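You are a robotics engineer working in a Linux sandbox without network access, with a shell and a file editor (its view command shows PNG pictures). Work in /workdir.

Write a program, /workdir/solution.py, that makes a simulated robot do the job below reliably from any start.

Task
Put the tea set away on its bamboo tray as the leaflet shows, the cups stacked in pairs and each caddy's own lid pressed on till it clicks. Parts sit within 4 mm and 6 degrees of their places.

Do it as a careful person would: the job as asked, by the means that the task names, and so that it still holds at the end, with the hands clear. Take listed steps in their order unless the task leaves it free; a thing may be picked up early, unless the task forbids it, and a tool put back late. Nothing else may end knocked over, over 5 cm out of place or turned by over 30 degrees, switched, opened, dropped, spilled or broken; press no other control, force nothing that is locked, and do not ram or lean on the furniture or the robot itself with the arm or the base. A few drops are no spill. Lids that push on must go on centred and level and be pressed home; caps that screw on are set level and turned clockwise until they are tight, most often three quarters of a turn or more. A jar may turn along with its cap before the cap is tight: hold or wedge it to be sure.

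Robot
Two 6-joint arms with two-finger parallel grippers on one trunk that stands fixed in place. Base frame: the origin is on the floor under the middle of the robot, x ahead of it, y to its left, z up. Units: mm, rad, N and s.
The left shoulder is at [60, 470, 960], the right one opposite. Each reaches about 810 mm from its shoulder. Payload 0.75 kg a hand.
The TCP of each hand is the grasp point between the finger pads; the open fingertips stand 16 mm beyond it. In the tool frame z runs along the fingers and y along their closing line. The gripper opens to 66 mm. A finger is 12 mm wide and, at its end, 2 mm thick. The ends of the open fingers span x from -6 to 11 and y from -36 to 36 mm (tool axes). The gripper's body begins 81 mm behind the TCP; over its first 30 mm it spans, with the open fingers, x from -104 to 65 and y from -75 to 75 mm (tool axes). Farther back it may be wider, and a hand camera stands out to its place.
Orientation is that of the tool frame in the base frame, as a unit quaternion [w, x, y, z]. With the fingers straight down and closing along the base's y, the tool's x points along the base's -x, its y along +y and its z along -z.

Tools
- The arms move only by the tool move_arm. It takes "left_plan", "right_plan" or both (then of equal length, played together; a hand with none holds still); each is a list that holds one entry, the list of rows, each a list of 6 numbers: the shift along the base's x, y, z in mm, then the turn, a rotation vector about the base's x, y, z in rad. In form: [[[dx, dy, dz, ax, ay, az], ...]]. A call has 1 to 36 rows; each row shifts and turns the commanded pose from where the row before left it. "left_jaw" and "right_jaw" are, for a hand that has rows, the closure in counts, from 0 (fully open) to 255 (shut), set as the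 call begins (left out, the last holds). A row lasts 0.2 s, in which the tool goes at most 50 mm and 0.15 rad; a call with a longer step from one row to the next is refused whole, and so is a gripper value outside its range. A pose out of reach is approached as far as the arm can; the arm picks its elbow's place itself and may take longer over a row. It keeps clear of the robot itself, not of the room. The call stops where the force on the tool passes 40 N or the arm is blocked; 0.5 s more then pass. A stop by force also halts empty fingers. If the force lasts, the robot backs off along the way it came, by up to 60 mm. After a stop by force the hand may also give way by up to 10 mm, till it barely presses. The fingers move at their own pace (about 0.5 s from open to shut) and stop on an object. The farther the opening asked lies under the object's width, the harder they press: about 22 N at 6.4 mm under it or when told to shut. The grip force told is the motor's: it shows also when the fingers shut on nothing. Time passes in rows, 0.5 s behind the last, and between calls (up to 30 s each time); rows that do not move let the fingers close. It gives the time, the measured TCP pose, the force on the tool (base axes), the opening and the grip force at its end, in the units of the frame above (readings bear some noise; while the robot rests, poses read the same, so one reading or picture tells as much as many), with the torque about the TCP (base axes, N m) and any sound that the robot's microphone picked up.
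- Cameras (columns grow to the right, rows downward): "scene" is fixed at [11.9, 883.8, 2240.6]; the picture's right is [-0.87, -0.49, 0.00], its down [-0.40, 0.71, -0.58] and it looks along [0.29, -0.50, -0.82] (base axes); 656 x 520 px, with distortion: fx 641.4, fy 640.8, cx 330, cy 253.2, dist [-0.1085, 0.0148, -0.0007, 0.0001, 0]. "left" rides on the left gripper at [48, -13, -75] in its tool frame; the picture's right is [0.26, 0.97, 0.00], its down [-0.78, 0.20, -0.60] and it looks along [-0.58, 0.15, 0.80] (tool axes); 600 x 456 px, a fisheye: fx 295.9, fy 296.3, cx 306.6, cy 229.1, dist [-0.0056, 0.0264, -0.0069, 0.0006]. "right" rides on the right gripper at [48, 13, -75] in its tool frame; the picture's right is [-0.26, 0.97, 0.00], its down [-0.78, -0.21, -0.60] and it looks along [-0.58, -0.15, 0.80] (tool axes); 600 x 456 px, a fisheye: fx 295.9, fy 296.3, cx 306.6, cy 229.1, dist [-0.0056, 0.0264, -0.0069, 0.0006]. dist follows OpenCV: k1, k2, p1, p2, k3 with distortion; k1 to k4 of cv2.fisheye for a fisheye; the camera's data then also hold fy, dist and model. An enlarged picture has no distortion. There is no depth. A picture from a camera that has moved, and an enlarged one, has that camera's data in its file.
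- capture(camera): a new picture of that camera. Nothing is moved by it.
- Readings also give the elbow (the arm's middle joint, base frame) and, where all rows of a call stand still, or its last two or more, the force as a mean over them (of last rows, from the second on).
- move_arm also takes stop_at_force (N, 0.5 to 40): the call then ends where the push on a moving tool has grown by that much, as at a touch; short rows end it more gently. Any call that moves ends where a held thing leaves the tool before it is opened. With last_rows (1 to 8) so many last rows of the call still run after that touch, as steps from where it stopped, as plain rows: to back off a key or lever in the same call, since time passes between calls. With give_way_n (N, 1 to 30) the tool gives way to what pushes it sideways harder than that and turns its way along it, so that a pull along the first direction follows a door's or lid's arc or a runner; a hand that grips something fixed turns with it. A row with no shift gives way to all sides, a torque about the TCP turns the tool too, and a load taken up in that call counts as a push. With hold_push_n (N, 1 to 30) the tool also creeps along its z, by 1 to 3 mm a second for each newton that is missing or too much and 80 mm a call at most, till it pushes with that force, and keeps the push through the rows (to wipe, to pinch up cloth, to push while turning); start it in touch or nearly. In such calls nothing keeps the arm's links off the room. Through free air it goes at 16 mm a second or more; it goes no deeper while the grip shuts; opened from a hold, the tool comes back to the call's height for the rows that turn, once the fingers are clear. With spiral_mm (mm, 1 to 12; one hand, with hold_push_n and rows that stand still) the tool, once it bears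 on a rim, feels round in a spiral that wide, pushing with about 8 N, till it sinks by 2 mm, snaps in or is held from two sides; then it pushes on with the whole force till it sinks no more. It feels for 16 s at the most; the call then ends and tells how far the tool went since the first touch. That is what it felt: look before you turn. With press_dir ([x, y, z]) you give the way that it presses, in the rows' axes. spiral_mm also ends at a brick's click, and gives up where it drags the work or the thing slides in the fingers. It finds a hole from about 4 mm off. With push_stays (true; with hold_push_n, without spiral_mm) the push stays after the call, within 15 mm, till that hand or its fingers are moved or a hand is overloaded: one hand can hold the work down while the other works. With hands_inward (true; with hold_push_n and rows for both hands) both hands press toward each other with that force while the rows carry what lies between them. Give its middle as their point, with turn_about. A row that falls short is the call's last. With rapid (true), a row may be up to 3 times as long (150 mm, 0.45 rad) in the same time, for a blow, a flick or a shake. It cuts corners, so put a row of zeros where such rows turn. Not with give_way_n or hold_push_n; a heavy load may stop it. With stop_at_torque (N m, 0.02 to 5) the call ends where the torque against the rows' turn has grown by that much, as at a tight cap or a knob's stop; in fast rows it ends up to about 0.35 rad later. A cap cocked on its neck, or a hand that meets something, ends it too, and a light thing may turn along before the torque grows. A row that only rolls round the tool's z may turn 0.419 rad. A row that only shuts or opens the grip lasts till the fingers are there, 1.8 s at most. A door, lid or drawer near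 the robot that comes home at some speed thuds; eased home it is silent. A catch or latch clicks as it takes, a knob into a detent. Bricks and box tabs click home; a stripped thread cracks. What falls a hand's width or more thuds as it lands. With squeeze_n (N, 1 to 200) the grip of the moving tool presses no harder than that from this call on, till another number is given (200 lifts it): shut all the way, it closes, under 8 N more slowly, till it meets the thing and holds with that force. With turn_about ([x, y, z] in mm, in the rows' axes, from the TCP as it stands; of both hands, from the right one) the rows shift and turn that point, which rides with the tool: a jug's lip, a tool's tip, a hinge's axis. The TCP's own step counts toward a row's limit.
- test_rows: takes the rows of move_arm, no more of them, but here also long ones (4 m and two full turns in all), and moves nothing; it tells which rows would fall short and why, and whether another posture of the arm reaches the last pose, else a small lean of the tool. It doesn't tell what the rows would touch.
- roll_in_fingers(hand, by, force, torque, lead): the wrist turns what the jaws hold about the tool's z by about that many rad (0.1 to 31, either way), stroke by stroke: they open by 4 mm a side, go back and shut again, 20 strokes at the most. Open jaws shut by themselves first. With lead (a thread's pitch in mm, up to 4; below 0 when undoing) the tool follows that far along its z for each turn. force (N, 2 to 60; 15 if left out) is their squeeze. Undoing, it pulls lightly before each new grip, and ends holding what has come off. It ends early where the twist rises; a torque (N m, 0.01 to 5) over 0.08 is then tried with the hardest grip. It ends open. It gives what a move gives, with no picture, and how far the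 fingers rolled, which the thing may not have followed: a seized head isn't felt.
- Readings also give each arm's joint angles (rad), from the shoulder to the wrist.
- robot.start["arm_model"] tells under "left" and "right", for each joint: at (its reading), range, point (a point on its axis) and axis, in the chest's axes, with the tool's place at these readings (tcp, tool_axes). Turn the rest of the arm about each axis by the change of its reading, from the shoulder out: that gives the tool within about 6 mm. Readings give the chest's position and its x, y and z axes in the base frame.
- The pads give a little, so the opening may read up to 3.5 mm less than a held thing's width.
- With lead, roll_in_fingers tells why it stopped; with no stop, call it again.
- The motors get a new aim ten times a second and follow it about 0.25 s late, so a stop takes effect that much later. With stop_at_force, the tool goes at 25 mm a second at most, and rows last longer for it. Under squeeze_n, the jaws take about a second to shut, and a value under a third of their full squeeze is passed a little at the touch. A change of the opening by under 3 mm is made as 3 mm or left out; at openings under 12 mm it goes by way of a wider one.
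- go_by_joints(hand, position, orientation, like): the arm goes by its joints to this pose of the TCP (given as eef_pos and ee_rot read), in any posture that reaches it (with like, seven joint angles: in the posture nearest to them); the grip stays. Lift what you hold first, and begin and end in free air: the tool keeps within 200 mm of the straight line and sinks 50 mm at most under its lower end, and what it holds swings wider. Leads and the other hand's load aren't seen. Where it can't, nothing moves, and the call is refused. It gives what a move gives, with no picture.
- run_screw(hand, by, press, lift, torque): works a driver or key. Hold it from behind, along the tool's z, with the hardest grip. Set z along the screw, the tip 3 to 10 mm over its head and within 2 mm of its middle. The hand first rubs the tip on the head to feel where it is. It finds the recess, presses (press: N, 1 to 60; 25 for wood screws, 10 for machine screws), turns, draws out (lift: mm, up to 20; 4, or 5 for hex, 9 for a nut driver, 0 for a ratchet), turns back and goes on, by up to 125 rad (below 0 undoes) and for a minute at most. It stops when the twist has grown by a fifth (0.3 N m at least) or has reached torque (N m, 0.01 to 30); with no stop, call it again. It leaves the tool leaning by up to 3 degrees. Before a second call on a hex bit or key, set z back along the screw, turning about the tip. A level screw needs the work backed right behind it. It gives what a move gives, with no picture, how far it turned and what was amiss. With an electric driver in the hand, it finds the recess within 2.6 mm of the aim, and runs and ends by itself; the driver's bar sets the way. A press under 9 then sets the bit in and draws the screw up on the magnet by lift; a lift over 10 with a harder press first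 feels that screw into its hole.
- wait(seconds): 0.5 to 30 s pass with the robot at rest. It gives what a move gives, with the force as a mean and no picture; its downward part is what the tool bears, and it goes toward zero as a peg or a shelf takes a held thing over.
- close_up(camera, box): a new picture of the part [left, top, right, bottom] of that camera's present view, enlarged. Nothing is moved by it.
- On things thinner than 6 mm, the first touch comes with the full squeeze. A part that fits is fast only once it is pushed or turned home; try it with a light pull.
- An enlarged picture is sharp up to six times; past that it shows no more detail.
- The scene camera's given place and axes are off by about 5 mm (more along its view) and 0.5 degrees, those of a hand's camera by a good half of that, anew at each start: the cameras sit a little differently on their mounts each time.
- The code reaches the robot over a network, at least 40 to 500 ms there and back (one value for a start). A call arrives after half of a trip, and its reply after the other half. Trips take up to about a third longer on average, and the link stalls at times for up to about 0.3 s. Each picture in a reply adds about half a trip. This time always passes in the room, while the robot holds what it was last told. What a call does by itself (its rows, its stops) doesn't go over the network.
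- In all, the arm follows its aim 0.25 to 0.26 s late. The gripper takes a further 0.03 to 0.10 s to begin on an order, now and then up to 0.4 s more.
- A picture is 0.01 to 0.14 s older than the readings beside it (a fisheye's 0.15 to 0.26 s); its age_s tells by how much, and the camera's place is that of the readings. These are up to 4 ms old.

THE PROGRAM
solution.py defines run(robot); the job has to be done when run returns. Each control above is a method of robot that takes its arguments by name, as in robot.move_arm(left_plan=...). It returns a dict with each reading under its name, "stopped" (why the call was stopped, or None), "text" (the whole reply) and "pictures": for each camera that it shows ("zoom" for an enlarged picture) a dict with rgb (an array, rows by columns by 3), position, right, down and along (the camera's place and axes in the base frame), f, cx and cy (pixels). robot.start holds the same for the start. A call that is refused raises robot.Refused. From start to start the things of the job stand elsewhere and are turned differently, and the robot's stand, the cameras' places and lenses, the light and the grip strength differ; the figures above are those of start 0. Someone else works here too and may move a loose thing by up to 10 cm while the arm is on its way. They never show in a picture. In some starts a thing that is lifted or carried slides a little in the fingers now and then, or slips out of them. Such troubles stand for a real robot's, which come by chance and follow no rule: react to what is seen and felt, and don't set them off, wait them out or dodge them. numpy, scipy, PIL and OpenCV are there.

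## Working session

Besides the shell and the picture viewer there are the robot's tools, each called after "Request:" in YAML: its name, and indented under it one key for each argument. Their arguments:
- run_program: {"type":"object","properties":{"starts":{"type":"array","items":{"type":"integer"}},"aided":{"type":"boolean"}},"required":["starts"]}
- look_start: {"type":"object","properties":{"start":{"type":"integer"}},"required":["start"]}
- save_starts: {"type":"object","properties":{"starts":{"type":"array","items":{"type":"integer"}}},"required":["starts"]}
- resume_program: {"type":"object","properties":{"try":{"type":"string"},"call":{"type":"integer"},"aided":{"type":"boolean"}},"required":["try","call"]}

Start 0 reads:
time: 0.0
left_eef_pos: [330.5, 122.0, 1003.7]
left_ee_rot: [-0.005, 0.002, 1.0, 0.005]
left_wrist_force: [1.1, 0.0, 0.6]
left_moment: [0.02, 0.04, 0.01]
left_grip_width: 66.0
left_grasp_force: 0.1
left_joint angles: [0.909, 0.298, 0.0, 1.36, 0.002, 1.501, 0.904]
left_elbow: [149.0, 356.1, 1228.9]
right_eef_pos: [264.8, -115.7, 1070.6]
right_ee_rot: [-0.003, -0.002, 1.0, -0.007]
right_wrist_force: [-0.7, -1.0, 0.1]
right_moment: [-0.01, 0.03, 0.0]
right_grip_width: 66.0
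right_grasp_force: 0.0
right_joint angles: [1.047, 0.185, 0.0, 1.297, 0.0, 1.676, 1.042]
right_elbow: [117.1, -371.9, 1243.9]
chest position: [0.1, -0.1, 960.0]
chest axes: [[1.0, 0.0, 0.0], [0.0, 1.0, 0.0], [0.0, 0.0, 1.0]]
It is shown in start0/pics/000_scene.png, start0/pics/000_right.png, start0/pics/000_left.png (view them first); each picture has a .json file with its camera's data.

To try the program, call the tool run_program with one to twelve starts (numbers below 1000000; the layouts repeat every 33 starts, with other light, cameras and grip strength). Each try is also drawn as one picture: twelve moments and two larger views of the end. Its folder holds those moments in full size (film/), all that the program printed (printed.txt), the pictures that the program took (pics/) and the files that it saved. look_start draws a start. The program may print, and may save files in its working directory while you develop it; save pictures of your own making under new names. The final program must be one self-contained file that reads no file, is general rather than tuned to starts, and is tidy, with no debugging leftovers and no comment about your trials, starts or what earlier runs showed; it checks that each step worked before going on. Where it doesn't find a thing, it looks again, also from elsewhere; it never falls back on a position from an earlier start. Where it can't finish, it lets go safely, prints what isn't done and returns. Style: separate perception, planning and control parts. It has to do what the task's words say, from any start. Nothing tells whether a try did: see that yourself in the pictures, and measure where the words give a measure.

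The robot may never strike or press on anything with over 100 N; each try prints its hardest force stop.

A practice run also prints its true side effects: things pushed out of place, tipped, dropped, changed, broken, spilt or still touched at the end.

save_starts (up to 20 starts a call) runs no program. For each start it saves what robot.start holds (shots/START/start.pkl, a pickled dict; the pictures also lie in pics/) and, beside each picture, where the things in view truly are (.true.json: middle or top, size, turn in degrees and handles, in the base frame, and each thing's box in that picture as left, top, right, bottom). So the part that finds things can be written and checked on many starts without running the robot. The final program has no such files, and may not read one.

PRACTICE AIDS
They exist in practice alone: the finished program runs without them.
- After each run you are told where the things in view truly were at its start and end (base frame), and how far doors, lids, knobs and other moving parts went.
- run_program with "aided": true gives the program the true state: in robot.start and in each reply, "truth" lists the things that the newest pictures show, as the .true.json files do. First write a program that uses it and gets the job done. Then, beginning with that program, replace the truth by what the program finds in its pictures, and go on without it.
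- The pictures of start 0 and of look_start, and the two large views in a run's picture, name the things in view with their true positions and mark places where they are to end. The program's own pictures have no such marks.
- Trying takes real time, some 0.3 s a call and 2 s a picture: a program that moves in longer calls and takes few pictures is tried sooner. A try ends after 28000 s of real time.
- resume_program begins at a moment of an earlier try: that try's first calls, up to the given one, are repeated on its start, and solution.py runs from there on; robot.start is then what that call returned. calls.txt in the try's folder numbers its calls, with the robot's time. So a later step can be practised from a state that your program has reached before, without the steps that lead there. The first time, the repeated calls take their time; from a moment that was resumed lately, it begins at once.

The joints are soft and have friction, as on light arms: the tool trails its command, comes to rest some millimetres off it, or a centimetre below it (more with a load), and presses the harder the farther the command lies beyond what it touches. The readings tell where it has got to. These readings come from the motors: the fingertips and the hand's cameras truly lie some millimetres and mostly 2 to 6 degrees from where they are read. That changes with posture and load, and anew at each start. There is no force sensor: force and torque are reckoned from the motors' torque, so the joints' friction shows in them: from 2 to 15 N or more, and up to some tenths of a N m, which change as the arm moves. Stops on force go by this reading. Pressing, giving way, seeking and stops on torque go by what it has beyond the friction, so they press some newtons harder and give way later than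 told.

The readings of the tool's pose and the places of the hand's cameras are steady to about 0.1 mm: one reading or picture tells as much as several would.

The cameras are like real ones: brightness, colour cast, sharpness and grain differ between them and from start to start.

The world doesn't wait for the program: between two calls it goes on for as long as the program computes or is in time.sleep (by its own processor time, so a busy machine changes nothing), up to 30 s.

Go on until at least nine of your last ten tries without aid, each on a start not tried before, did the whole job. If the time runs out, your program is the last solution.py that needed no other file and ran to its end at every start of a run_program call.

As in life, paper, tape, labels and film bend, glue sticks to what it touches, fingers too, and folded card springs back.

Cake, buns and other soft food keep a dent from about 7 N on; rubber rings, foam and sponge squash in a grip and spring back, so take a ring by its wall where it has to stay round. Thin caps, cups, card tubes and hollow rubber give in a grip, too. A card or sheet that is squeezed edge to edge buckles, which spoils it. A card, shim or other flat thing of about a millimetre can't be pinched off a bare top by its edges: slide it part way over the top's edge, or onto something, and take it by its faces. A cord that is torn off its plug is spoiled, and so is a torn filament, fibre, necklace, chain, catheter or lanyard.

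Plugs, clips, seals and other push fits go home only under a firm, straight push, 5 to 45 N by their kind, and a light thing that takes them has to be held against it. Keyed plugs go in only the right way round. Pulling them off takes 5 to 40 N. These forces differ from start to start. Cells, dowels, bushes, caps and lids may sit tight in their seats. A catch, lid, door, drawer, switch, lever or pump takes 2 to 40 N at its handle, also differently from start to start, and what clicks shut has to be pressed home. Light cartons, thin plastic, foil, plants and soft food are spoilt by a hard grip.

```bash
cd /workdir; ls -laR . | head -50; cat start0/pics/*.json; nproc; free -g; python3 -V
```

```text
.:
total 16
drwxr-xr-x  4 agent agent 4096 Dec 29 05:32 .
drwxr-xr-x 22 root  root  4096 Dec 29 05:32 ..
drwxr-xr-x  2 agent agent 4096 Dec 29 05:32 pics
drwxr-xr-x  3 agent agent 4096 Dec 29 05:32 start0

./pics:
total 8
drwxr-xr-x 2 agent agent 4096 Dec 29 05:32 .
drwxr-xr-x 4 agent agent 4096 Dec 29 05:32 ..

./start0:
total 12
drwxr-xr-x 3 agent agent 4096 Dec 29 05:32 .
drwxr-xr-x 4 agent agent 4096 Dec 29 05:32 ..
drwxr-xr-x 2 agent agent 4096 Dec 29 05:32 pics

./start0/pics:
total 1276
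drwxr-xr-x 2 agent agent   4096 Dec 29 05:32 .
drwxr-xr-x 3 agent agent   4096 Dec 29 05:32 ..
-rw-r--r-- 1 agent agent    272 Jan  1  1970 000_left.json
-rw-r--r-- 1 agent agent 352750 Jan  1  1970 000_left.png
-rw-r--r-- 1 agent agent    276 Jan  1  1970 000_right.json
-rw-r--r-- 1 agent agent 425421 Jan  1  1970 000_right.png
-rw-r--r-- 1 agent agent    274 Jan  1  1970 000_scene.json
-rw-r--r-- 1 agent agent 503506 Jan  1  1970 000_scene.png
{"position": [283.6, 109.2, 1078.5], "right": [-0.2516, 0.9677, 0.014], "down": [0.7822, 0.1948, 0.5919], "along": [0.5701, 0.1598, -0.8059], "f": 295.9, "cx": 306.6, "cy": 229.1, "fy": 296.3, "dist": [-0.0056, 0.0264, -0.0069, 0.0006], "model": "fisheye", "age_s": 0.199}{"position": [217.1, -101.6, 1145.7], "right": [0.2525, 0.9675, -0.0138], "down": [0.7793, -0.1949, 0.5957], "along": [0.5737, -0.1611, -0.8031], "f": 295.9, "cx": 306.6, "cy": 229.1, "fy": 296.3, "dist": [-0.0056, 0.0264, -0.0069, 0.0006], "model": "fisheye", "age_s": 0.187}{"position": [11.9, 883.8, 2240.6], "right": [-0.8697, -0.4936, 0.0], "down": [-0.4024, 0.709, -0.5791], "along": [0.2859, -0.5036, -0.8152], "f": 641.4, "cx": 330.0, "cy": 253.2, "fy": 640.8, "dist": [-0.1085, 0.0148, -0.0007, 0.0001, 0], "model": "radial", "age_s": 0.044}2
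               total        used        free      shared  buff/cache   available
Mem:               3           0           3           0           0           3
Swap:              0           0           0
Python 3.13.15
```

View /workdir/start0/pics/000_scene.png

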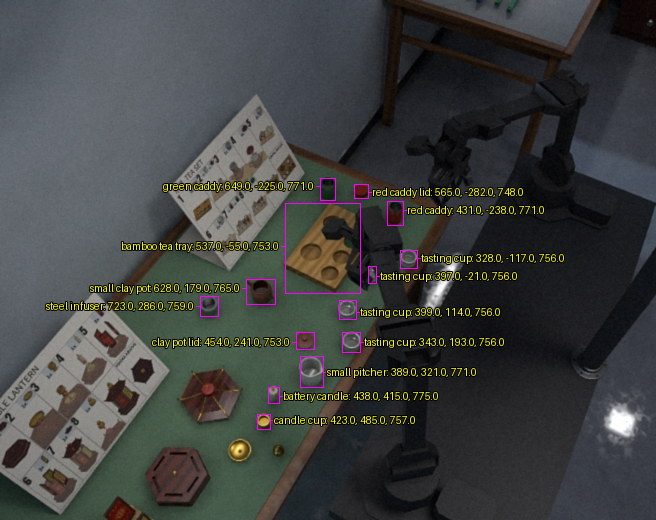

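View /workdir/start0/pics/000_right.png

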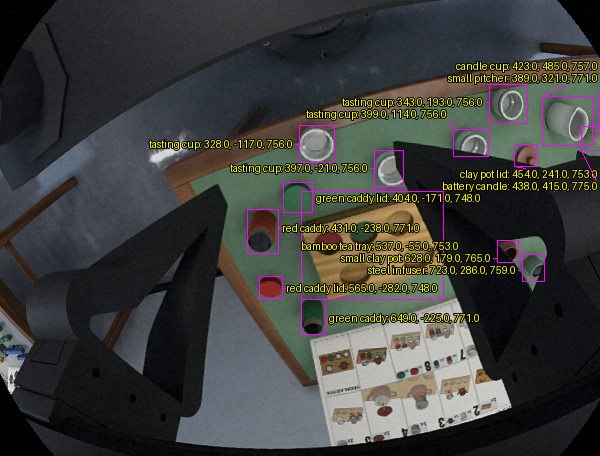

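View /workdir/start0/pics/000_left.png

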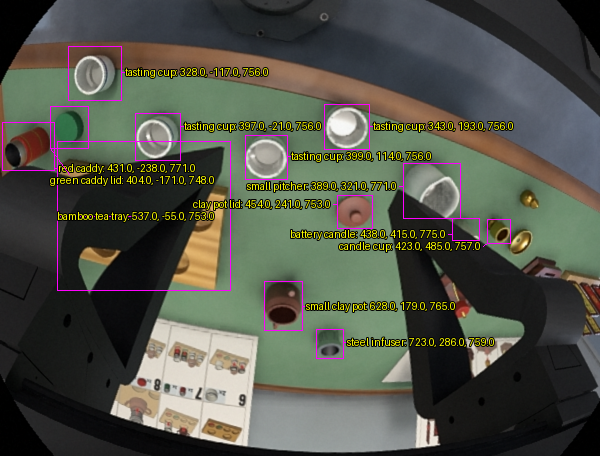

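Request:
save_starts:
  starts: [0,1,2,3,4,5,6,7,8,9,10,11,12,13,14,15,16,17,18,19]

```text
shots/0: start.pkl, pics/000_scene.true.json, pics/000_right.true.json, pics/000_left.true.json
shots/1: start.pkl, pics/000_scene.true.json, pics/000_right.true.json, pics/000_left.true.json
shots/2: start.pkl, pics/000_scene.true.json, pics/000_right.true.json, pics/000_left.true.json
shots/3: start.pkl, pics/000_scene.true.json, pics/000_right.true.json, pics/000_left.true.json
shots/4: start.pkl, pics/000_scene.true.json, pics/000_right.true.json, pics/000_left.true.json
shots/5: start.pkl, pics/000_scene.true.json, pics/000_right.true.json, pics/000_left.true.json
shots/6: start.pkl, pics/000_scene.true.json, pics/000_right.true.json, pics/000_left.true.json
shots/7: start.pkl, pics/000_scene.true.json, pics/000_right.true.json, pics/000_left.true.json
shots/8: start.pkl, pics/000_scene.true.json, pics/000_right.true.json, pics/000_left.true.json
shots/9: start.pkl, pics/000_scene.true.json, pics/000_right.true.json, pics/000_left.true.json
shots/10: start.pkl, pics/000_scene.true.json, pics/000_right.true.json, pics/000_left.true.json
shots/11: start.pkl, pics/000_scene.true.json, pics/000_right.true.json, pics/000_left.true.json
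shots/12: start.pkl, pics/000_scene.true.json, pics/000_right.true.json, pics/000_left.true.json
shots/13: start.pkl, pics/000_scene.true.json, pics/000_right.true.json, pics/000_left.true.json
shots/14: start.pkl, pics/000_scene.true.json, pics/000_right.true.json, pics/000_left.true.json
shots/15: start.pkl, pics/000_scene.true.json, pics/000_right.true.json, pics/000_left.true.json
shots/16: start.pkl, pics/000_scene.true.json, pics/000_right.true.json, pics/000_left.true.json
shots/17: start.pkl, pics/000_scene.true.json, pics/000_right.true.json, pics/000_left.true.json
shots/18: start.pkl, pics/000_scene.true.json, pics/000_right.true.json, pics/000_left.true.json
shots/19: start.pkl, pics/000_scene.true.json, pics/000_right.true.json, pics/000_left.true.json
```

Request:
look_start:
  start: 1

```text
time: 0.0
left_eef_pos: [345.0, 70.0, 976.3]
left_ee_rot: [-0.005, 0.002, 1.0, 0.007]
left_wrist_force: [-0.9, 0.2, -0.5]
left_moment: [-0.02, -0.04, 0.03]
left_grip_width: 66.0
left_grasp_force: 0.1
left_joint angles: [0.951, 0.497, 0.0, 1.138, 0.0, 1.524, 0.948]
left_elbow: [173.3, 311.0, 1195.1]
right_eef_pos: [358.3, -213.8, 1027.7]
right_ee_rot: [-0.006, -0.003, 1.0, -0.003]
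right_wrist_force: [-0.3, 0.0, -0.2]
right_moment: [0.03, -0.05, -0.01]
right_grip_width: 66.0
right_grasp_force: 0.0
right_joint angles: [0.709, 0.126, 0.0, 1.522, 0.002, 1.51, 0.703]
right_elbow: [133.0, -406.9, 1249.9]
chest position: [-0.1, 0.2, 960.1]
chest axes: [[1.0, 0.0004, 0.0], [-0.0004, 1.0, 0.0], [0.0, 0.0, 1.0]]
pictures: runs/002_start1/pics/000_scene.png, runs/002_start1/pics/000_right.png, runs/002_start1/pics/000_left.png
```

```bash
cd /workdir; ls -R shots/0 runs; cat shots/0/pics/000_scene.true.json; echo; cat shots/0/pics/000_left.true.json; python3 -c "
import pickle,pprint
d=pickle.load(open('shots/0/start.pkl','rb'))
for k,v in d.items():
    if k=='pictures':
        for c,p in v.items(): print(c,{a:(b if a!='rgb' else b.shape) for a,b in p.items()})
    else: print(k, v)
"; pip list 2>/dev/null
```

```text
runs:
002_start1

runs/002_start1:
pics

runs/002_start1/pics:
000_left.json
000_left.png
000_right.json
000_right.png
000_scene.json
000_scene.png

shots/0:
pics
start.pkl

shots/0/pics:
000_left.json
000_left.png
000_left.true.json
000_right.json
000_right.png
000_right.true.json
000_scene.json
000_scene.png
000_scene.true.json
{"time_s": 0.0, "things": [{"name": "bamboo tea tray", "centre": [537.0, -55.0, 753.0], "size": [254.0, 164.0, 26.0], "yaw": -91.0, "tilt": 0, "foot_top_z": [740.0, 766.0], "box": [285, 203, 360, 293]}, {"name": "small clay pot", "centre": [628.0, 179.0, 765.0], "size": [101.0, 58.0, 50.0], "yaw": 174.0, "tilt": 0, "foot_top_z": [740.0, 790.0], "box": [246, 279, 275, 304]}, {"name": "steel infuser", "centre": [723.0, 286.0, 759.0], "size": [48.0, 48.0, 39.0], "yaw": -41.0, "tilt": 0, "foot_top_z": [740.0, 779.0], "box": [200, 296, 218, 316]}, {"name": "clay pot lid", "centre": [454.0, 241.0, 753.0], "size": [48.0,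 48.0, 26.0], "yaw": -105.0, "tilt": 0, "foot_top_z": [740.0, 766.0], "box": [296, 332, 314, 349]}, {"name": "small pitcher", "centre": [389.0, 321.0, 771.0], "size": [54.0, 54.0, 62.0], "yaw": 7.0, "tilt": 0, "foot_top_z": [740.0, 802.0], "box": [300, 356, 323, 387]}, {"name": "tasting cup", "centre": [397.0, -21.0, 756.0], "size": [46.0, 46.0, 32.0], "yaw": 31.0, "tilt": 0, "foot_top_z": [740.0, 772.0], "box": [368, 266, 376, 283]}, {"name": "tasting cup", "centre": [343.0, 193.0, 756.0], "size": [46.0, 46.0, 32.0], "yaw": -154.0, "tilt": 0, "foot_top_z": [740.0, 772.0], "box": [342, 332, 360, 352]}, {"name": "tasting cup", "centre": [399.0, 114.0, 756.0], "size": [46.0, 46.0, 32.0], "yaw": 155.0, "tilt": 0, "foot_top_z": [740.0, 772.0], "box": [339, 300, 356, 319]}, {"name": "tasting cup", "centre": [328.0, -117.0, 756.0], "size": [46.0, 46.0, 32.0], "yaw": -112.0, "tilt": 0, "foot_top_z": [740.0, 772.0], "box": [400, 250, 417, 268]}, {"name": "green caddy", "centre": [649.0, -225.0, 771.0], "size": [44.0, 44.0, 62.0], "yaw": 101.0, "tilt": 0, "foot_top_z": [740.0, 802.0], "box": [320, 178, 335, 200]}, {"name": "red caddy", "centre": [431.0, -238.0, 771.0], "size": [44.0, 44.0, 62.0], "yaw": 178.0, "tilt": 0, "foot_top_z": [740.0, 802.0], "box": [387, 201, 403, 225]}, {"name": "green caddy lid", "centre": [404.0, -171.0, 748.0], "size": [45.0, 45.0, 16.0], "yaw": 20.0, "tilt": 0, "foot_top_z": [740.0, 756.0]}, {"name": "red caddy lid", "centre": [565.0, -282.0, 748.0], "size": [45.0, 45.0, 16.0], "yaw": -151.0, "tilt": 0, "foot_top_z": [740.0, 756.0], "box": [354, 184, 368, 198]}, {"name": "battery candle", "centre": [438.0, 415.0, 775.0], "size": [22.0, 22.0, 70.0], "yaw": -90.0, "tilt": 0, "foot_top_z": [740.0, 810.0], "box": [268, 387, 279, 403]}, {"name": "candle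 cup", "centre": [423.0, 485.0, 757.0], "size": [30.0, 30.0, 34.0], "yaw": -90.0, "tilt": 0, "foot_top_z": [740.0, 774.0], "box": [257, 414, 270, 429]}]}
{"time_s": 0.0, "things": [{"name": "bamboo tea tray", "centre": [537.0, -55.0, 753.0], "size": [254.0, 164.0, 26.0], "yaw": -91.0, "tilt": 0, "foot_top_z": [740.0, 766.0], "box": [57, 141, 230, 290]}, {"name": "small clay pot", "centre": [628.0, 179.0, 765.0], "size": [101.0, 58.0, 50.0], "yaw": 174.0, "tilt": 0, "foot_top_z": [740.0, 790.0], "box": [264, 281, 302, 330]}, {"name": "steel infuser", "centre": [723.0, 286.0, 759.0], "size": [48.0, 48.0, 39.0], "yaw": -41.0, "tilt": 0, "foot_top_z": [740.0, 779.0], "box": [316, 329, 343, 358]}, {"name": "clay pot lid", "centre": [454.0, 241.0, 753.0], "size": [48.0, 48.0, 26.0], "yaw": -105.0, "tilt": 0, "foot_top_z": [740.0, 766.0], "box": [337, 195, 372, 228]}, {"name": "small pitcher", "centre": [389.0, 321.0, 771.0], "size": [54.0, 54.0, 62.0], "yaw": 7.0, "tilt": 0, "foot_top_z": [740.0, 802.0], "box": [403, 163, 460, 218]}, {"name": "tasting cup", "centre": [397.0, -21.0, 756.0], "size": [46.0, 46.0, 32.0], "yaw": 31.0, "tilt": 0, "foot_top_z": [740.0, 772.0], "box": [135, 113, 180, 160]}, {"name": "tasting cup", "centre": [343.0, 193.0, 756.0], "size": [46.0, 46.0, 32.0], "yaw": -154.0, "tilt": 0, "foot_top_z": [740.0, 772.0], "box": [324, 104, 369, 149]}, {"name": "tasting cup", "centre": [399.0, 114.0, 756.0], "size": [46.0, 46.0, 32.0], "yaw": 155.0, "tilt": 0, "foot_top_z": [740.0, 772.0], "box": [245, 135, 287, 179]}, {"name": "tasting cup", "centre": [328.0, -117.0, 756.0], "size": [46.0, 46.0, 32.0], "yaw": -112.0, "tilt": 0, "foot_top_z": [740.0, 772.0], "box": [68, 46, 121, 100]}, {"name": "green caddy", "centre": [649.0, -225.0, 771.0], "size": [44.0, 44.0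, 62.0], "yaw": 101.0, "tilt": 0, "foot_top_z": [740.0, 802.0]}, {"name": "red caddy", "centre": [431.0, -238.0, 771.0], "size": [44.0, 44.0, 62.0], "yaw": 178.0, "tilt": 0, "foot_top_z": [740.0, 802.0], "box": [2, 122, 54, 170]}, {"name": "green caddy lid", "centre": [404.0, -171.0, 748.0], "size": [45.0, 45.0, 16.0], "yaw": 20.0, "tilt": 0, "foot_top_z": [740.0, 756.0], "box": [50, 106, 88, 148]}, {"name": "red caddy lid", "centre": [565.0, -282.0, 748.0], "size": [45.0, 45.0, 16.0], "yaw": -151.0, "tilt": 0, "foot_top_z": [740.0, 756.0]}, {"name": "battery candle", "centre": [438.0, 415.0, 775.0], "size": [22.0, 22.0, 70.0], "yaw": -90.0, "tilt": 0, "foot_top_z": [740.0, 810.0], "box": [452, 218, 479, 240]}, {"name": "candle cup", "centre": [423.0, 485.0, 757.0], "size": [30.0, 30.0, 34.0], "yaw": -90.0, "tilt": 0, "foot_top_z": [740.0, 774.0], "box": [487, 219, 510, 243]}]}stopped None
text time: 0.0
left_eef_pos: [330.5, 122.0, 1003.7]
left_ee_rot: [-0.005, 0.002, 1.0, 0.005]
left_wrist_force: [1.1, 0.0, 0.6]
left_moment: [0.02, 0.04, 0.01]
left_grip_width: 66.0
left_grasp_force: 0.1
left_joint angles: [0.909, 0.298, 0.0, 1.36, 0.002, 1.501, 0.904]
left_elbow: [149.0, 356.1, 1228.9]
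right_eef_pos: [264.8, -115.7, 1070.6]
right_ee_rot: [-0.003, -0.002, 1.0, -0.007]
right_wrist_force: [-0.7, -1.0, 0.1]
right_moment: [-0.01, 0.03, 0.0]
right_grip_width: 66.0
right_grasp_force: 0.0
right_joint angles: [1.047, 0.185, 0.0, 1.297, 0.0, 1.676, 1.042]
right_elbow: [117.1, -371.9, 1243.9]
chest position: [0.1, -0.1, 960.0]
chest axes: [[1.0, 0.0, 0.0], [0.0, 1.0, 0.0], [0.0, 0.0, 1.0]]
time 0.0
left_eef_pos [330.5, 122.0, 1003.7]
left_ee_rot [-0.005, 0.002, 1.0, 0.005]
left_wrist_force [1.1, 0.0, 0.6]
left_moment [0.02, 0.04, 0.01]
left_grip_width 66.0
left_grasp_force 0.1
left_joint angles [0.909, 0.298, 0.0, 1.36, 0.002, 1.501, 0.904]
left_elbow [149.0, 356.1, 1228.9]
right_eef_pos [264.8, -115.7, 1070.6]
right_ee_rot [-0.003, -0.002, 1.0, -0.007]
right_wrist_force [-0.7, -1.0, 0.1]
right_moment [-0.01, 0.03, 0.0]
right_grip_width 66.0
right_grasp_force 0.0
right_joint angles [1.047, 0.185, 0.0, 1.297, 0.0, 1.676, 1.042]
right_elbow [117.1, -371.9, 1243.9]
chest position [0.1, -0.1, 960.0]
chest axes [[1.0, 0.0, 0.0], [0.0, 1.0, 0.0], [0.0, 0.0, 1.0]]
scene {'position': array([  11.9,  883.8, 2240.6]), 'right': array([-0.8697, -0.4936,  0.    ]), 'down': array([-0.4024,  0.709 , -0.5791]), 'along': array([ 0.2859, -0.5036, -0.8152]), 'f': 641.4, 'cx': 330.0, 'cy': 253.2, 'fy': 640.8, 'dist': array([-1.085e-01,  1.480e-02, -7.000e-04,  1.000e-04,  0.000e+00]), 'model': 'radial', 'age_s': 0.044, 'rgb': (520, 656, 3)}
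right {'position': array([ 217.1, -101.6, 1145.7]), 'right': array([ 0.2525,  0.9675, -0.0138]), 'down': array([ 0.7793, -0.1949,  0.5957]), 'along': array([ 0.5737, -0.1611, -0.8031]), 'f': 295.9, 'cx': 306.6, 'cy': 229.1, 'fy': 296.3, 'dist': array([-0.0056,  0.0264, -0.0069,  0.0006]), 'model': 'fisheye', 'age_s': 0.187, 'rgb': (456, 600, 3)}
left {'position': array([ 283.6,  109.2, 1078.5]), 'right': array([-0.2516,  0.9677,  0.014 ]), 'down': array([0.7822, 0.1948, 0.5919]), 'along': array([ 0.5701,  0.1598, -0.8059]), 'f': 295.9, 'cx': 306.6, 'cy': 229.1, 'fy': 296.3, 'dist': array([-0.0056,  0.0264, -0.0069,  0.0006]), 'model': 'fisheye', 'age_s': 0.199, 'rgb': (456, 600, 3)}
arm_model {'left': {'at': [0.90897, 0.29793, 0.0, 1.35926, 0.00244, 1.50081, 0.90408], 'range': [[-3.05433, 3.05433], [-1.81514, 1.22173], [0.0, 0.0], [0.03491, 3.10669], [-3.05433, 3.05433], [-1.8326, 2.19911], [-3.05433, 3.05433]], 'point': [[60.0, 470.0, -48.0], [60.0, 470.0, 0.0], [60.0, 470.0, 0.0], [149.1, 355.6, 269.3], [271.5, 198.4, 252.1], [332.8, 119.8, 243.4], [331.5, 121.0, 138.7]], 'axis': [[0.0, 0.0, -1.0], [0.7889, 0.6145, 0.0], [0.0, 0.0, 0.0], [0.7889, 0.6145, 0.0], [-0.6122, 0.786, 0.0862], [0.7888, 0.6147, -0.0024], [0.0119, -0.0114, 0.9999]], 'slides': [False, False, False, False, False, False, False], 'tcp': [330.5, 122.1, 43.7], 'tool_axes': [[-0.9999, 0.0039, 0.0112], [0.0041, 0.9999, 0.0113], [-0.0111, 0.0114, -0.9999]]}, 'right': {'at': [1.04702, 0.185, 0.0, 1.2973, -0.00035, 1.67482, 1.04214], 'range': [[-3.05433, 3.05433], [-1.81514, 1.22173], [0.0, 0.0], [0.03491, 3.10669], [-3.05433, 3.05433], [-1.8326, 2.19911], [-3.05433, 3.05433]], 'point': [[60.0, -470.0, -48.1], [60.0, -470.0, 0.0], [60.0, -470.0, 0.0], [116.9, -371.5, 283.9], [216.5, -199.0, 301.6], [266.3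, -112.8, 310.5], [265.5, -114.2, 205.7]], 'axis': [[0.0, 0.0, 1.0], [-0.866, 0.5001, 0.0], [0.0, 0.0, 0.0], [-0.866, 0.5001, 0.0], [0.4981, 0.8626, 0.0884], [-0.866, 0.5001, -0.0004], [-0.0074, -0.0136, -0.9999]], 'slides': [False, False, False, False, False, False, False], 'tcp': [264.9, -115.5, 110.7], 'tool_axes': [[-1.0, -0.004, 0.0066], [-0.0041, 0.9999, -0.0135], [-0.0066, -0.0135, -0.9999]]}}
```

View /workdir/runs/002_start1/pics/000_scene.png

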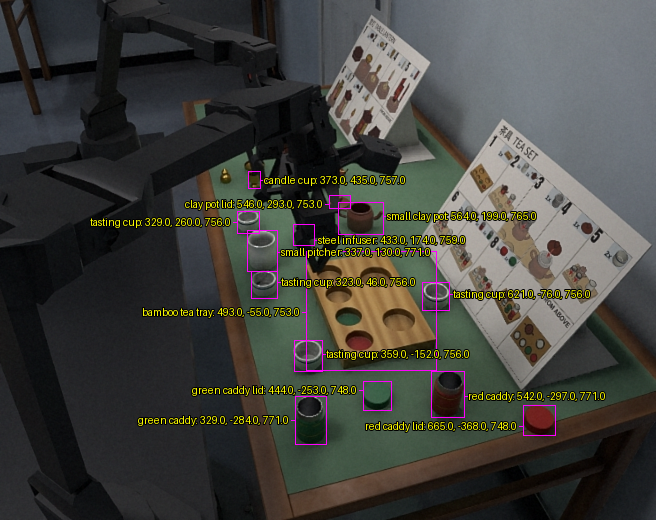

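Request:
save_starts:
  starts: [20,21,22,23,24,25,26,27,28,29,30,31,32]

```text
shots/20: start.pkl, pics/000_scene.true.json, pics/000_right.true.json, pics/000_left.true.json
shots/21: start.pkl, pics/000_scene.true.json, pics/000_right.true.json, pics/000_left.true.json
shots/22: start.pkl, pics/000_scene.true.json, pics/000_right.true.json, pics/000_left.true.json
shots/23: start.pkl, pics/000_scene.true.json, pics/000_right.true.json, pics/000_left.true.json
shots/24: start.pkl, pics/000_scene.true.json, pics/000_right.true.json, pics/000_left.true.json
shots/25: start.pkl, pics/000_scene.true.json, pics/000_right.true.json, pics/000_left.true.json
shots/26: start.pkl, pics/000_scene.true.json, pics/000_right.true.json, pics/000_left.true.json
shots/27: start.pkl, pics/000_scene.true.json, pics/000_right.true.json, pics/000_left.true.json
shots/28: start.pkl, pics/000_scene.true.json, pics/000_right.true.json, pics/000_left.true.json
shots/29: start.pkl, pics/000_scene.true.json, pics/000_right.true.json, pics/000_left.true.json
shots/30: start.pkl, pics/000_scene.true.json, pics/000_right.true.json, pics/000_left.true.json
shots/31: start.pkl, pics/000_scene.true.json, pics/000_right.true.json, pics/000_left.true.json
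shots/32: start.pkl, pics/000_scene.true.json, pics/000_right.true.json, pics/000_left.true.json
```

```bash
cd /workdir; mkdir -p dev view; cat > dev/sheet.py <<'E'
import pickle,numpy as np,cv2,json
for cam in ['scene','left','right']:
  for k in range(3):
    ims=[]
    for s in range(k*12,min(33,k*12+12)):
        d=pickle.load(open(f'shots/{s}/start.pkl','rb'))
        im=d['pictures'][cam]['rgb'][:,:,::-1].copy()
        im=cv2.resize(im,(492,390),interpolation=cv2.INTER_AREA)
        cv2.putText(im,str(s),(5,25),0,0.9,(0,255,255),2)
        ims.append(im)
    while len(ims)<12: ims.append(np.zeros_like(ims[0]))
    cv2.imwrite(f'view/sheet_{cam}_{k}.png',np.vstack([np.hstack(ims[i*4:i*4+4]) for i in range(3)]))
for s in range(33):
    d=pickle.load(open(f'shots/{s}/start.pkl','rb'))
    p=d['pictures']['scene']
    print(s,p['position'],p['f'],p['rgb'].shape,d['pictures']['left']['f'],d['pictures']['left']['rgb'].shape,d['left_eef_pos'],d['right_eef_pos'],d['chest position'],d['arm_model']['left']['point'][1])
E
python3 dev/sheet.py; python3 -c "
import numpy,scipy,cv2,PIL;print(numpy.__version__,scipy.__version__,cv2.__version__,PIL.__version__)"; python3 -c "import torch"; python3 -c "import sklearn"; python3 -c "import matplotlib"; which gcc g++ cc
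```

```text
0 [  11.9  883.8 2240.6] 641.4 (520, 656, 3) 295.9 (456, 600, 3) [330.5, 122.0, 1003.7] [264.8, -115.7, 1070.6] [0.1, -0.1, 960.0] [60.0, 470.0, 0.0]
1 [ 217.4 -782.7 1484.3] 580.1 (520, 656, 3) 295.9 (456, 600, 3) [345.0, 70.0, 976.3] [358.3, -213.8, 1027.7] [-0.1, 0.2, 960.1] [60.0, 470.0, 0.0]
2 [ 355.8 -661.  1462.4] 486.1 (520, 656, 3) 295.9 (456, 600, 3) [335.0, 111.9, 1042.4] [270.3, -100.7, 1062.9] [0.0, -0.0, 960.0] [60.0, 470.0, 0.0]
3 [ 285.9  672.  1502. ] 500.4 (520, 656, 3) 295.9 (456, 600, 3) [329.1, 128.7, 1025.5] [327.9, -129.1, 1004.2] [-0.0, 0.2, 959.8] [60.0, 470.0, 0.0]
4 [ 152.3  735.9 1341.6] 641.4 (520, 656, 3) 295.9 (456, 600, 3) [336.8, 104.5, 995.1] [330.1, -123.8, 1033.2] [-0.0, 0.2, 960.2] [60.0, 470.0, 0.0]
5 [ -69.  -784.6 2224.7] 641.4 (520, 656, 3) 295.9 (456, 600, 3) [358.9, 212.2, 992.1] [281.7, -64.2, 1076.7] [-0.1, -0.1, 959.9] [60.0, 470.0, 0.0]
6 [ 133.3 -711.  1323.4] 587.7 (520, 656, 3) 295.9 (456, 600, 3) [347.0, 59.2, 996.5] [318.9, -270.4, 1072.3] [-0.0, -0.0, 960.0] [60.0, 470.0, 0.0]
7 [ 326.2  714.9 1527.9] 621.0 (520, 656, 3) 295.9 (456, 600, 3) [375.0, 183.2, 1013.8] [339.0, -96.0, 995.0] [0.0, 0.2, 959.9] [60.0, 470.0, 0.0]
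8 [  75.   737.5 1353. ] 641.4 (520, 656, 3) 295.9 (456, 600, 3) [324.4, 137.8, 1009.1] [338.5, -98.0, 1027.6] [0.1, 0.0, 960.1] [60.0, 470.0, 0.0]
9 [ 294.7  531.2 1626.4] 511.8 (520, 656, 3) 295.9 (456, 600, 3) [319.3, 151.1, 1057.1] [310.4, -169.2, 1079.5] [0.1, -0.0, 960.0] [60.0, 470.0, 0.0]
10 [-599.5  914.5 1880.2] 641.4 (520, 656, 3) 295.9 (456, 600, 3) [349.7, 38.4, 954.1] [391.0, -342.5, 994.5] [0.1, 0.0, 960.2] [60.0, 470.0, 0.0]
11 [  37.6 -646.9 1920.5] 641.4 (520, 656, 3) 295.9 (456, 600, 3) [327.5, 132.4, 1008.7] [315.5, -158.4, 1084.9] [0.1, -0.2, 960.0] [60.0, 470.0, 0.0]
12 [ 203.2  644.2 1453.5] 542.4 (520, 656, 3) 295.9 (456, 600, 3) [347.0, 59.9, 1019.2] [384.3, -233.4, 986.7] [-0.1, 0.0, 960.0] [60.0, 470.0, 0.0]
13 [ -49.6 1353.7 1855.9] 641.4 (520, 656, 3) 295.9 (456, 600, 3) [381.5, 169.0, 985.8] [316.2, -156.9, 1036.1] [0.0, -0.1, 959.9] [60.0, 470.0, 0.0]
14 [ 198.4 -554.  1643.8] 433.6 (520, 656, 3) 295.9 (456, 600, 3) [347.8, 53.6, 992.1] [416.4, -365.6, 1044.4] [0.0, 0.1, 960.0] [60.0, 470.0, 0.0]
15 [ 284.3  609.9 1568. ] 555.6 (520, 656, 3) 295.9 (456, 600, 3) [281.4, 62.7, 1049.6] [359.0, -212.3, 1000.0] [-0.2, -0.1, 960.0] [60.0, 470.0, 0.0]
16 [ 186.3  691.6 1363.7] 624.1 (520, 656, 3) 295.9 (456, 600, 3) [282.7, 56.5, 1057.4] [315.0, -159.6, 1041.3] [-0.0, -0.1, 960.2] [60.0, 470.0, 0.0]
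17 [ 242.6 -656.8 1425.5] 554.0 (520, 656, 3) 295.9 (456, 600, 3) [369.7, 194.6, 1018.2] [323.0, -140.9, 1031.4] [0.0, 0.1, 959.9] [60.0, 470.0, 0.0]
18 [ 121.8  646.8 1897. ] 641.4 (520, 656, 3) 295.9 (456, 600, 3) [326.2, 134.5, 1046.2] [376.9, -177.2, 980.4] [0.1, 0.0, 959.8] [60.0, 470.0, 0.0]
19 [-384.8 1330.3 1790.5] 641.4 (520, 656, 3) 295.9 (456, 600, 3) [314.8, 161.0, 1037.0] [346.2, -64.1, 1005.0] [-0.1, -0.1, 959.9] [60.0, 470.0, 0.0]
20 [  34.4 -616.  1875.8] 641.4 (520, 656, 3) 295.9 (456, 600, 3) [322.9, 142.6, 1003.5] [397.4, -252.9, 989.1] [-0.3, -0.1, 959.9] [60.0, 470.0, 0.0]
21 [  69.6  705.4 1408.3] 571.7 (520, 656, 3) 295.9 (456, 600, 3) [280.1, 70.3, 1050.1] [379.9, -170.7, 992.2] [-0.2, -0.1, 960.0] [60.0, 470.0, 0.0]
22 [ 325.2 1035.  1530.7] 641.4 (520, 656, 3) 295.9 (456, 600, 3) [323.9, 140.7, 1009.1] [379.9, -169.1, 992.4] [-0.1, 0.2, 960.0] [60.0, 470.0, 0.0]
23 [ -45.6  685.8 1934. ] 641.4 (520, 656, 3) 295.9 (456, 600, 3) [430.7, 338.7, 1014.9] [349.2, -45.3, 994.9] [-0.2, -0.0, 960.0] [60.0, 470.0, 0.0]
24 [ 379.6  587.7 1554.8] 504.0 (520, 656, 3) 295.9 (456, 600, 3) [323.8, 141.8, 1028.2] [351.0, -225.6, 1046.1] [-0.2, -0.0, 960.0] [60.0, 470.0, 0.0]
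25 [  205.5 -1124.9  1562.6] 641.4 (520, 656, 3) 295.9 (456, 600, 3) [283.6, 54.0, 1066.7] [436.1, -330.8, 1024.6] [0.1, -0.2, 960.0] [60.0, 470.0, 0.0]
26 [ 325.6  632.  1575.1] 494.8 (520, 656, 3) 295.9 (456, 600, 3) [260.5, 126.9, 1079.5] [268.7, -105.0, 1073.7] [-0.1, -0.1, 959.8] [60.0, 470.0, 0.0]
27 [ 231.2  655.7 1591.2] 591.1 (520, 656, 3) 295.9 (456, 600, 3) [266.5, 112.4, 1064.3] [328.5, -127.7, 988.9] [0.1, 0.0, 959.9] [60.0, 470.0, 0.0]
28 [ 101.  1106.4 1661.2] 641.4 (520, 656, 3) 295.9 (456, 600, 3) [362.3, 284.1, 1037.6] [284.9, -45.5, 1054.1] [-0.0, -0.0, 960.0] [60.0, 470.0, 0.0]
29 [ 117.  1053.  1522.2] 641.4 (520, 656, 3) 295.9 (456, 600, 3) [372.2, 188.6, 1010.6] [392.4, -139.7, 954.7] [0.2, 0.1, 959.9] [60.0, 470.0, 0.0]
30 [ 267.5  636.1 1464. ] 540.9 (520, 656, 3) 295.9 (456, 600, 3) [286.6, 30.5, 1049.3] [458.2, -388.7, 1041.6] [-0.1, -0.1, 960.0] [60.0, 470.0, 0.0]
31 [ -42.2 -353.6 1645.5] 468.7 (520, 656, 3) 295.9 (456, 600, 3) [350.4, 27.6, 953.8] [415.1, -298.7, 976.9] [-0.0, -0.1, 960.0] [60.0, 470.0, 0.0]
32 [  51.2  880.4 1793.6] 641.4 (520, 656, 3) 295.9 (456, 600, 3) [330.2, 124.6, 984.5] [316.1, -157.4, 1080.7] [-0.0, -0.1, 960.0] [60.0, 470.0, 0.0]
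2.3.5 1.16.1 4.12.0 12.3.0Traceback (most recent call last):
  File "<string>", line 1, in <module>
    import torch
ModuleNotFoundError: No module named 'torch'
Traceback (most recent call last):
  File "<string>", line 1, in <module>
    import sklearn
ModuleNotFoundError: No module named 'sklearn'
Traceback (most recent call last):
  File "<string>", line 1, in <module>
    import matplotlib
ModuleNotFoundError: No module named 'matplotlib'
which: no gcc in (/usr/local/sbin:/usr/local/bin:/usr/sbin:/usr/bin:/sbin:/bin)
which: no g++ in (/usr/local/sbin:/usr/local/bin:/usr/sbin:/usr/bin:/sbin:/bin)
which: no cc in (/usr/local/sbin:/usr/local/bin:/usr/sbin:/usr/bin:/sbin:/bin)
```

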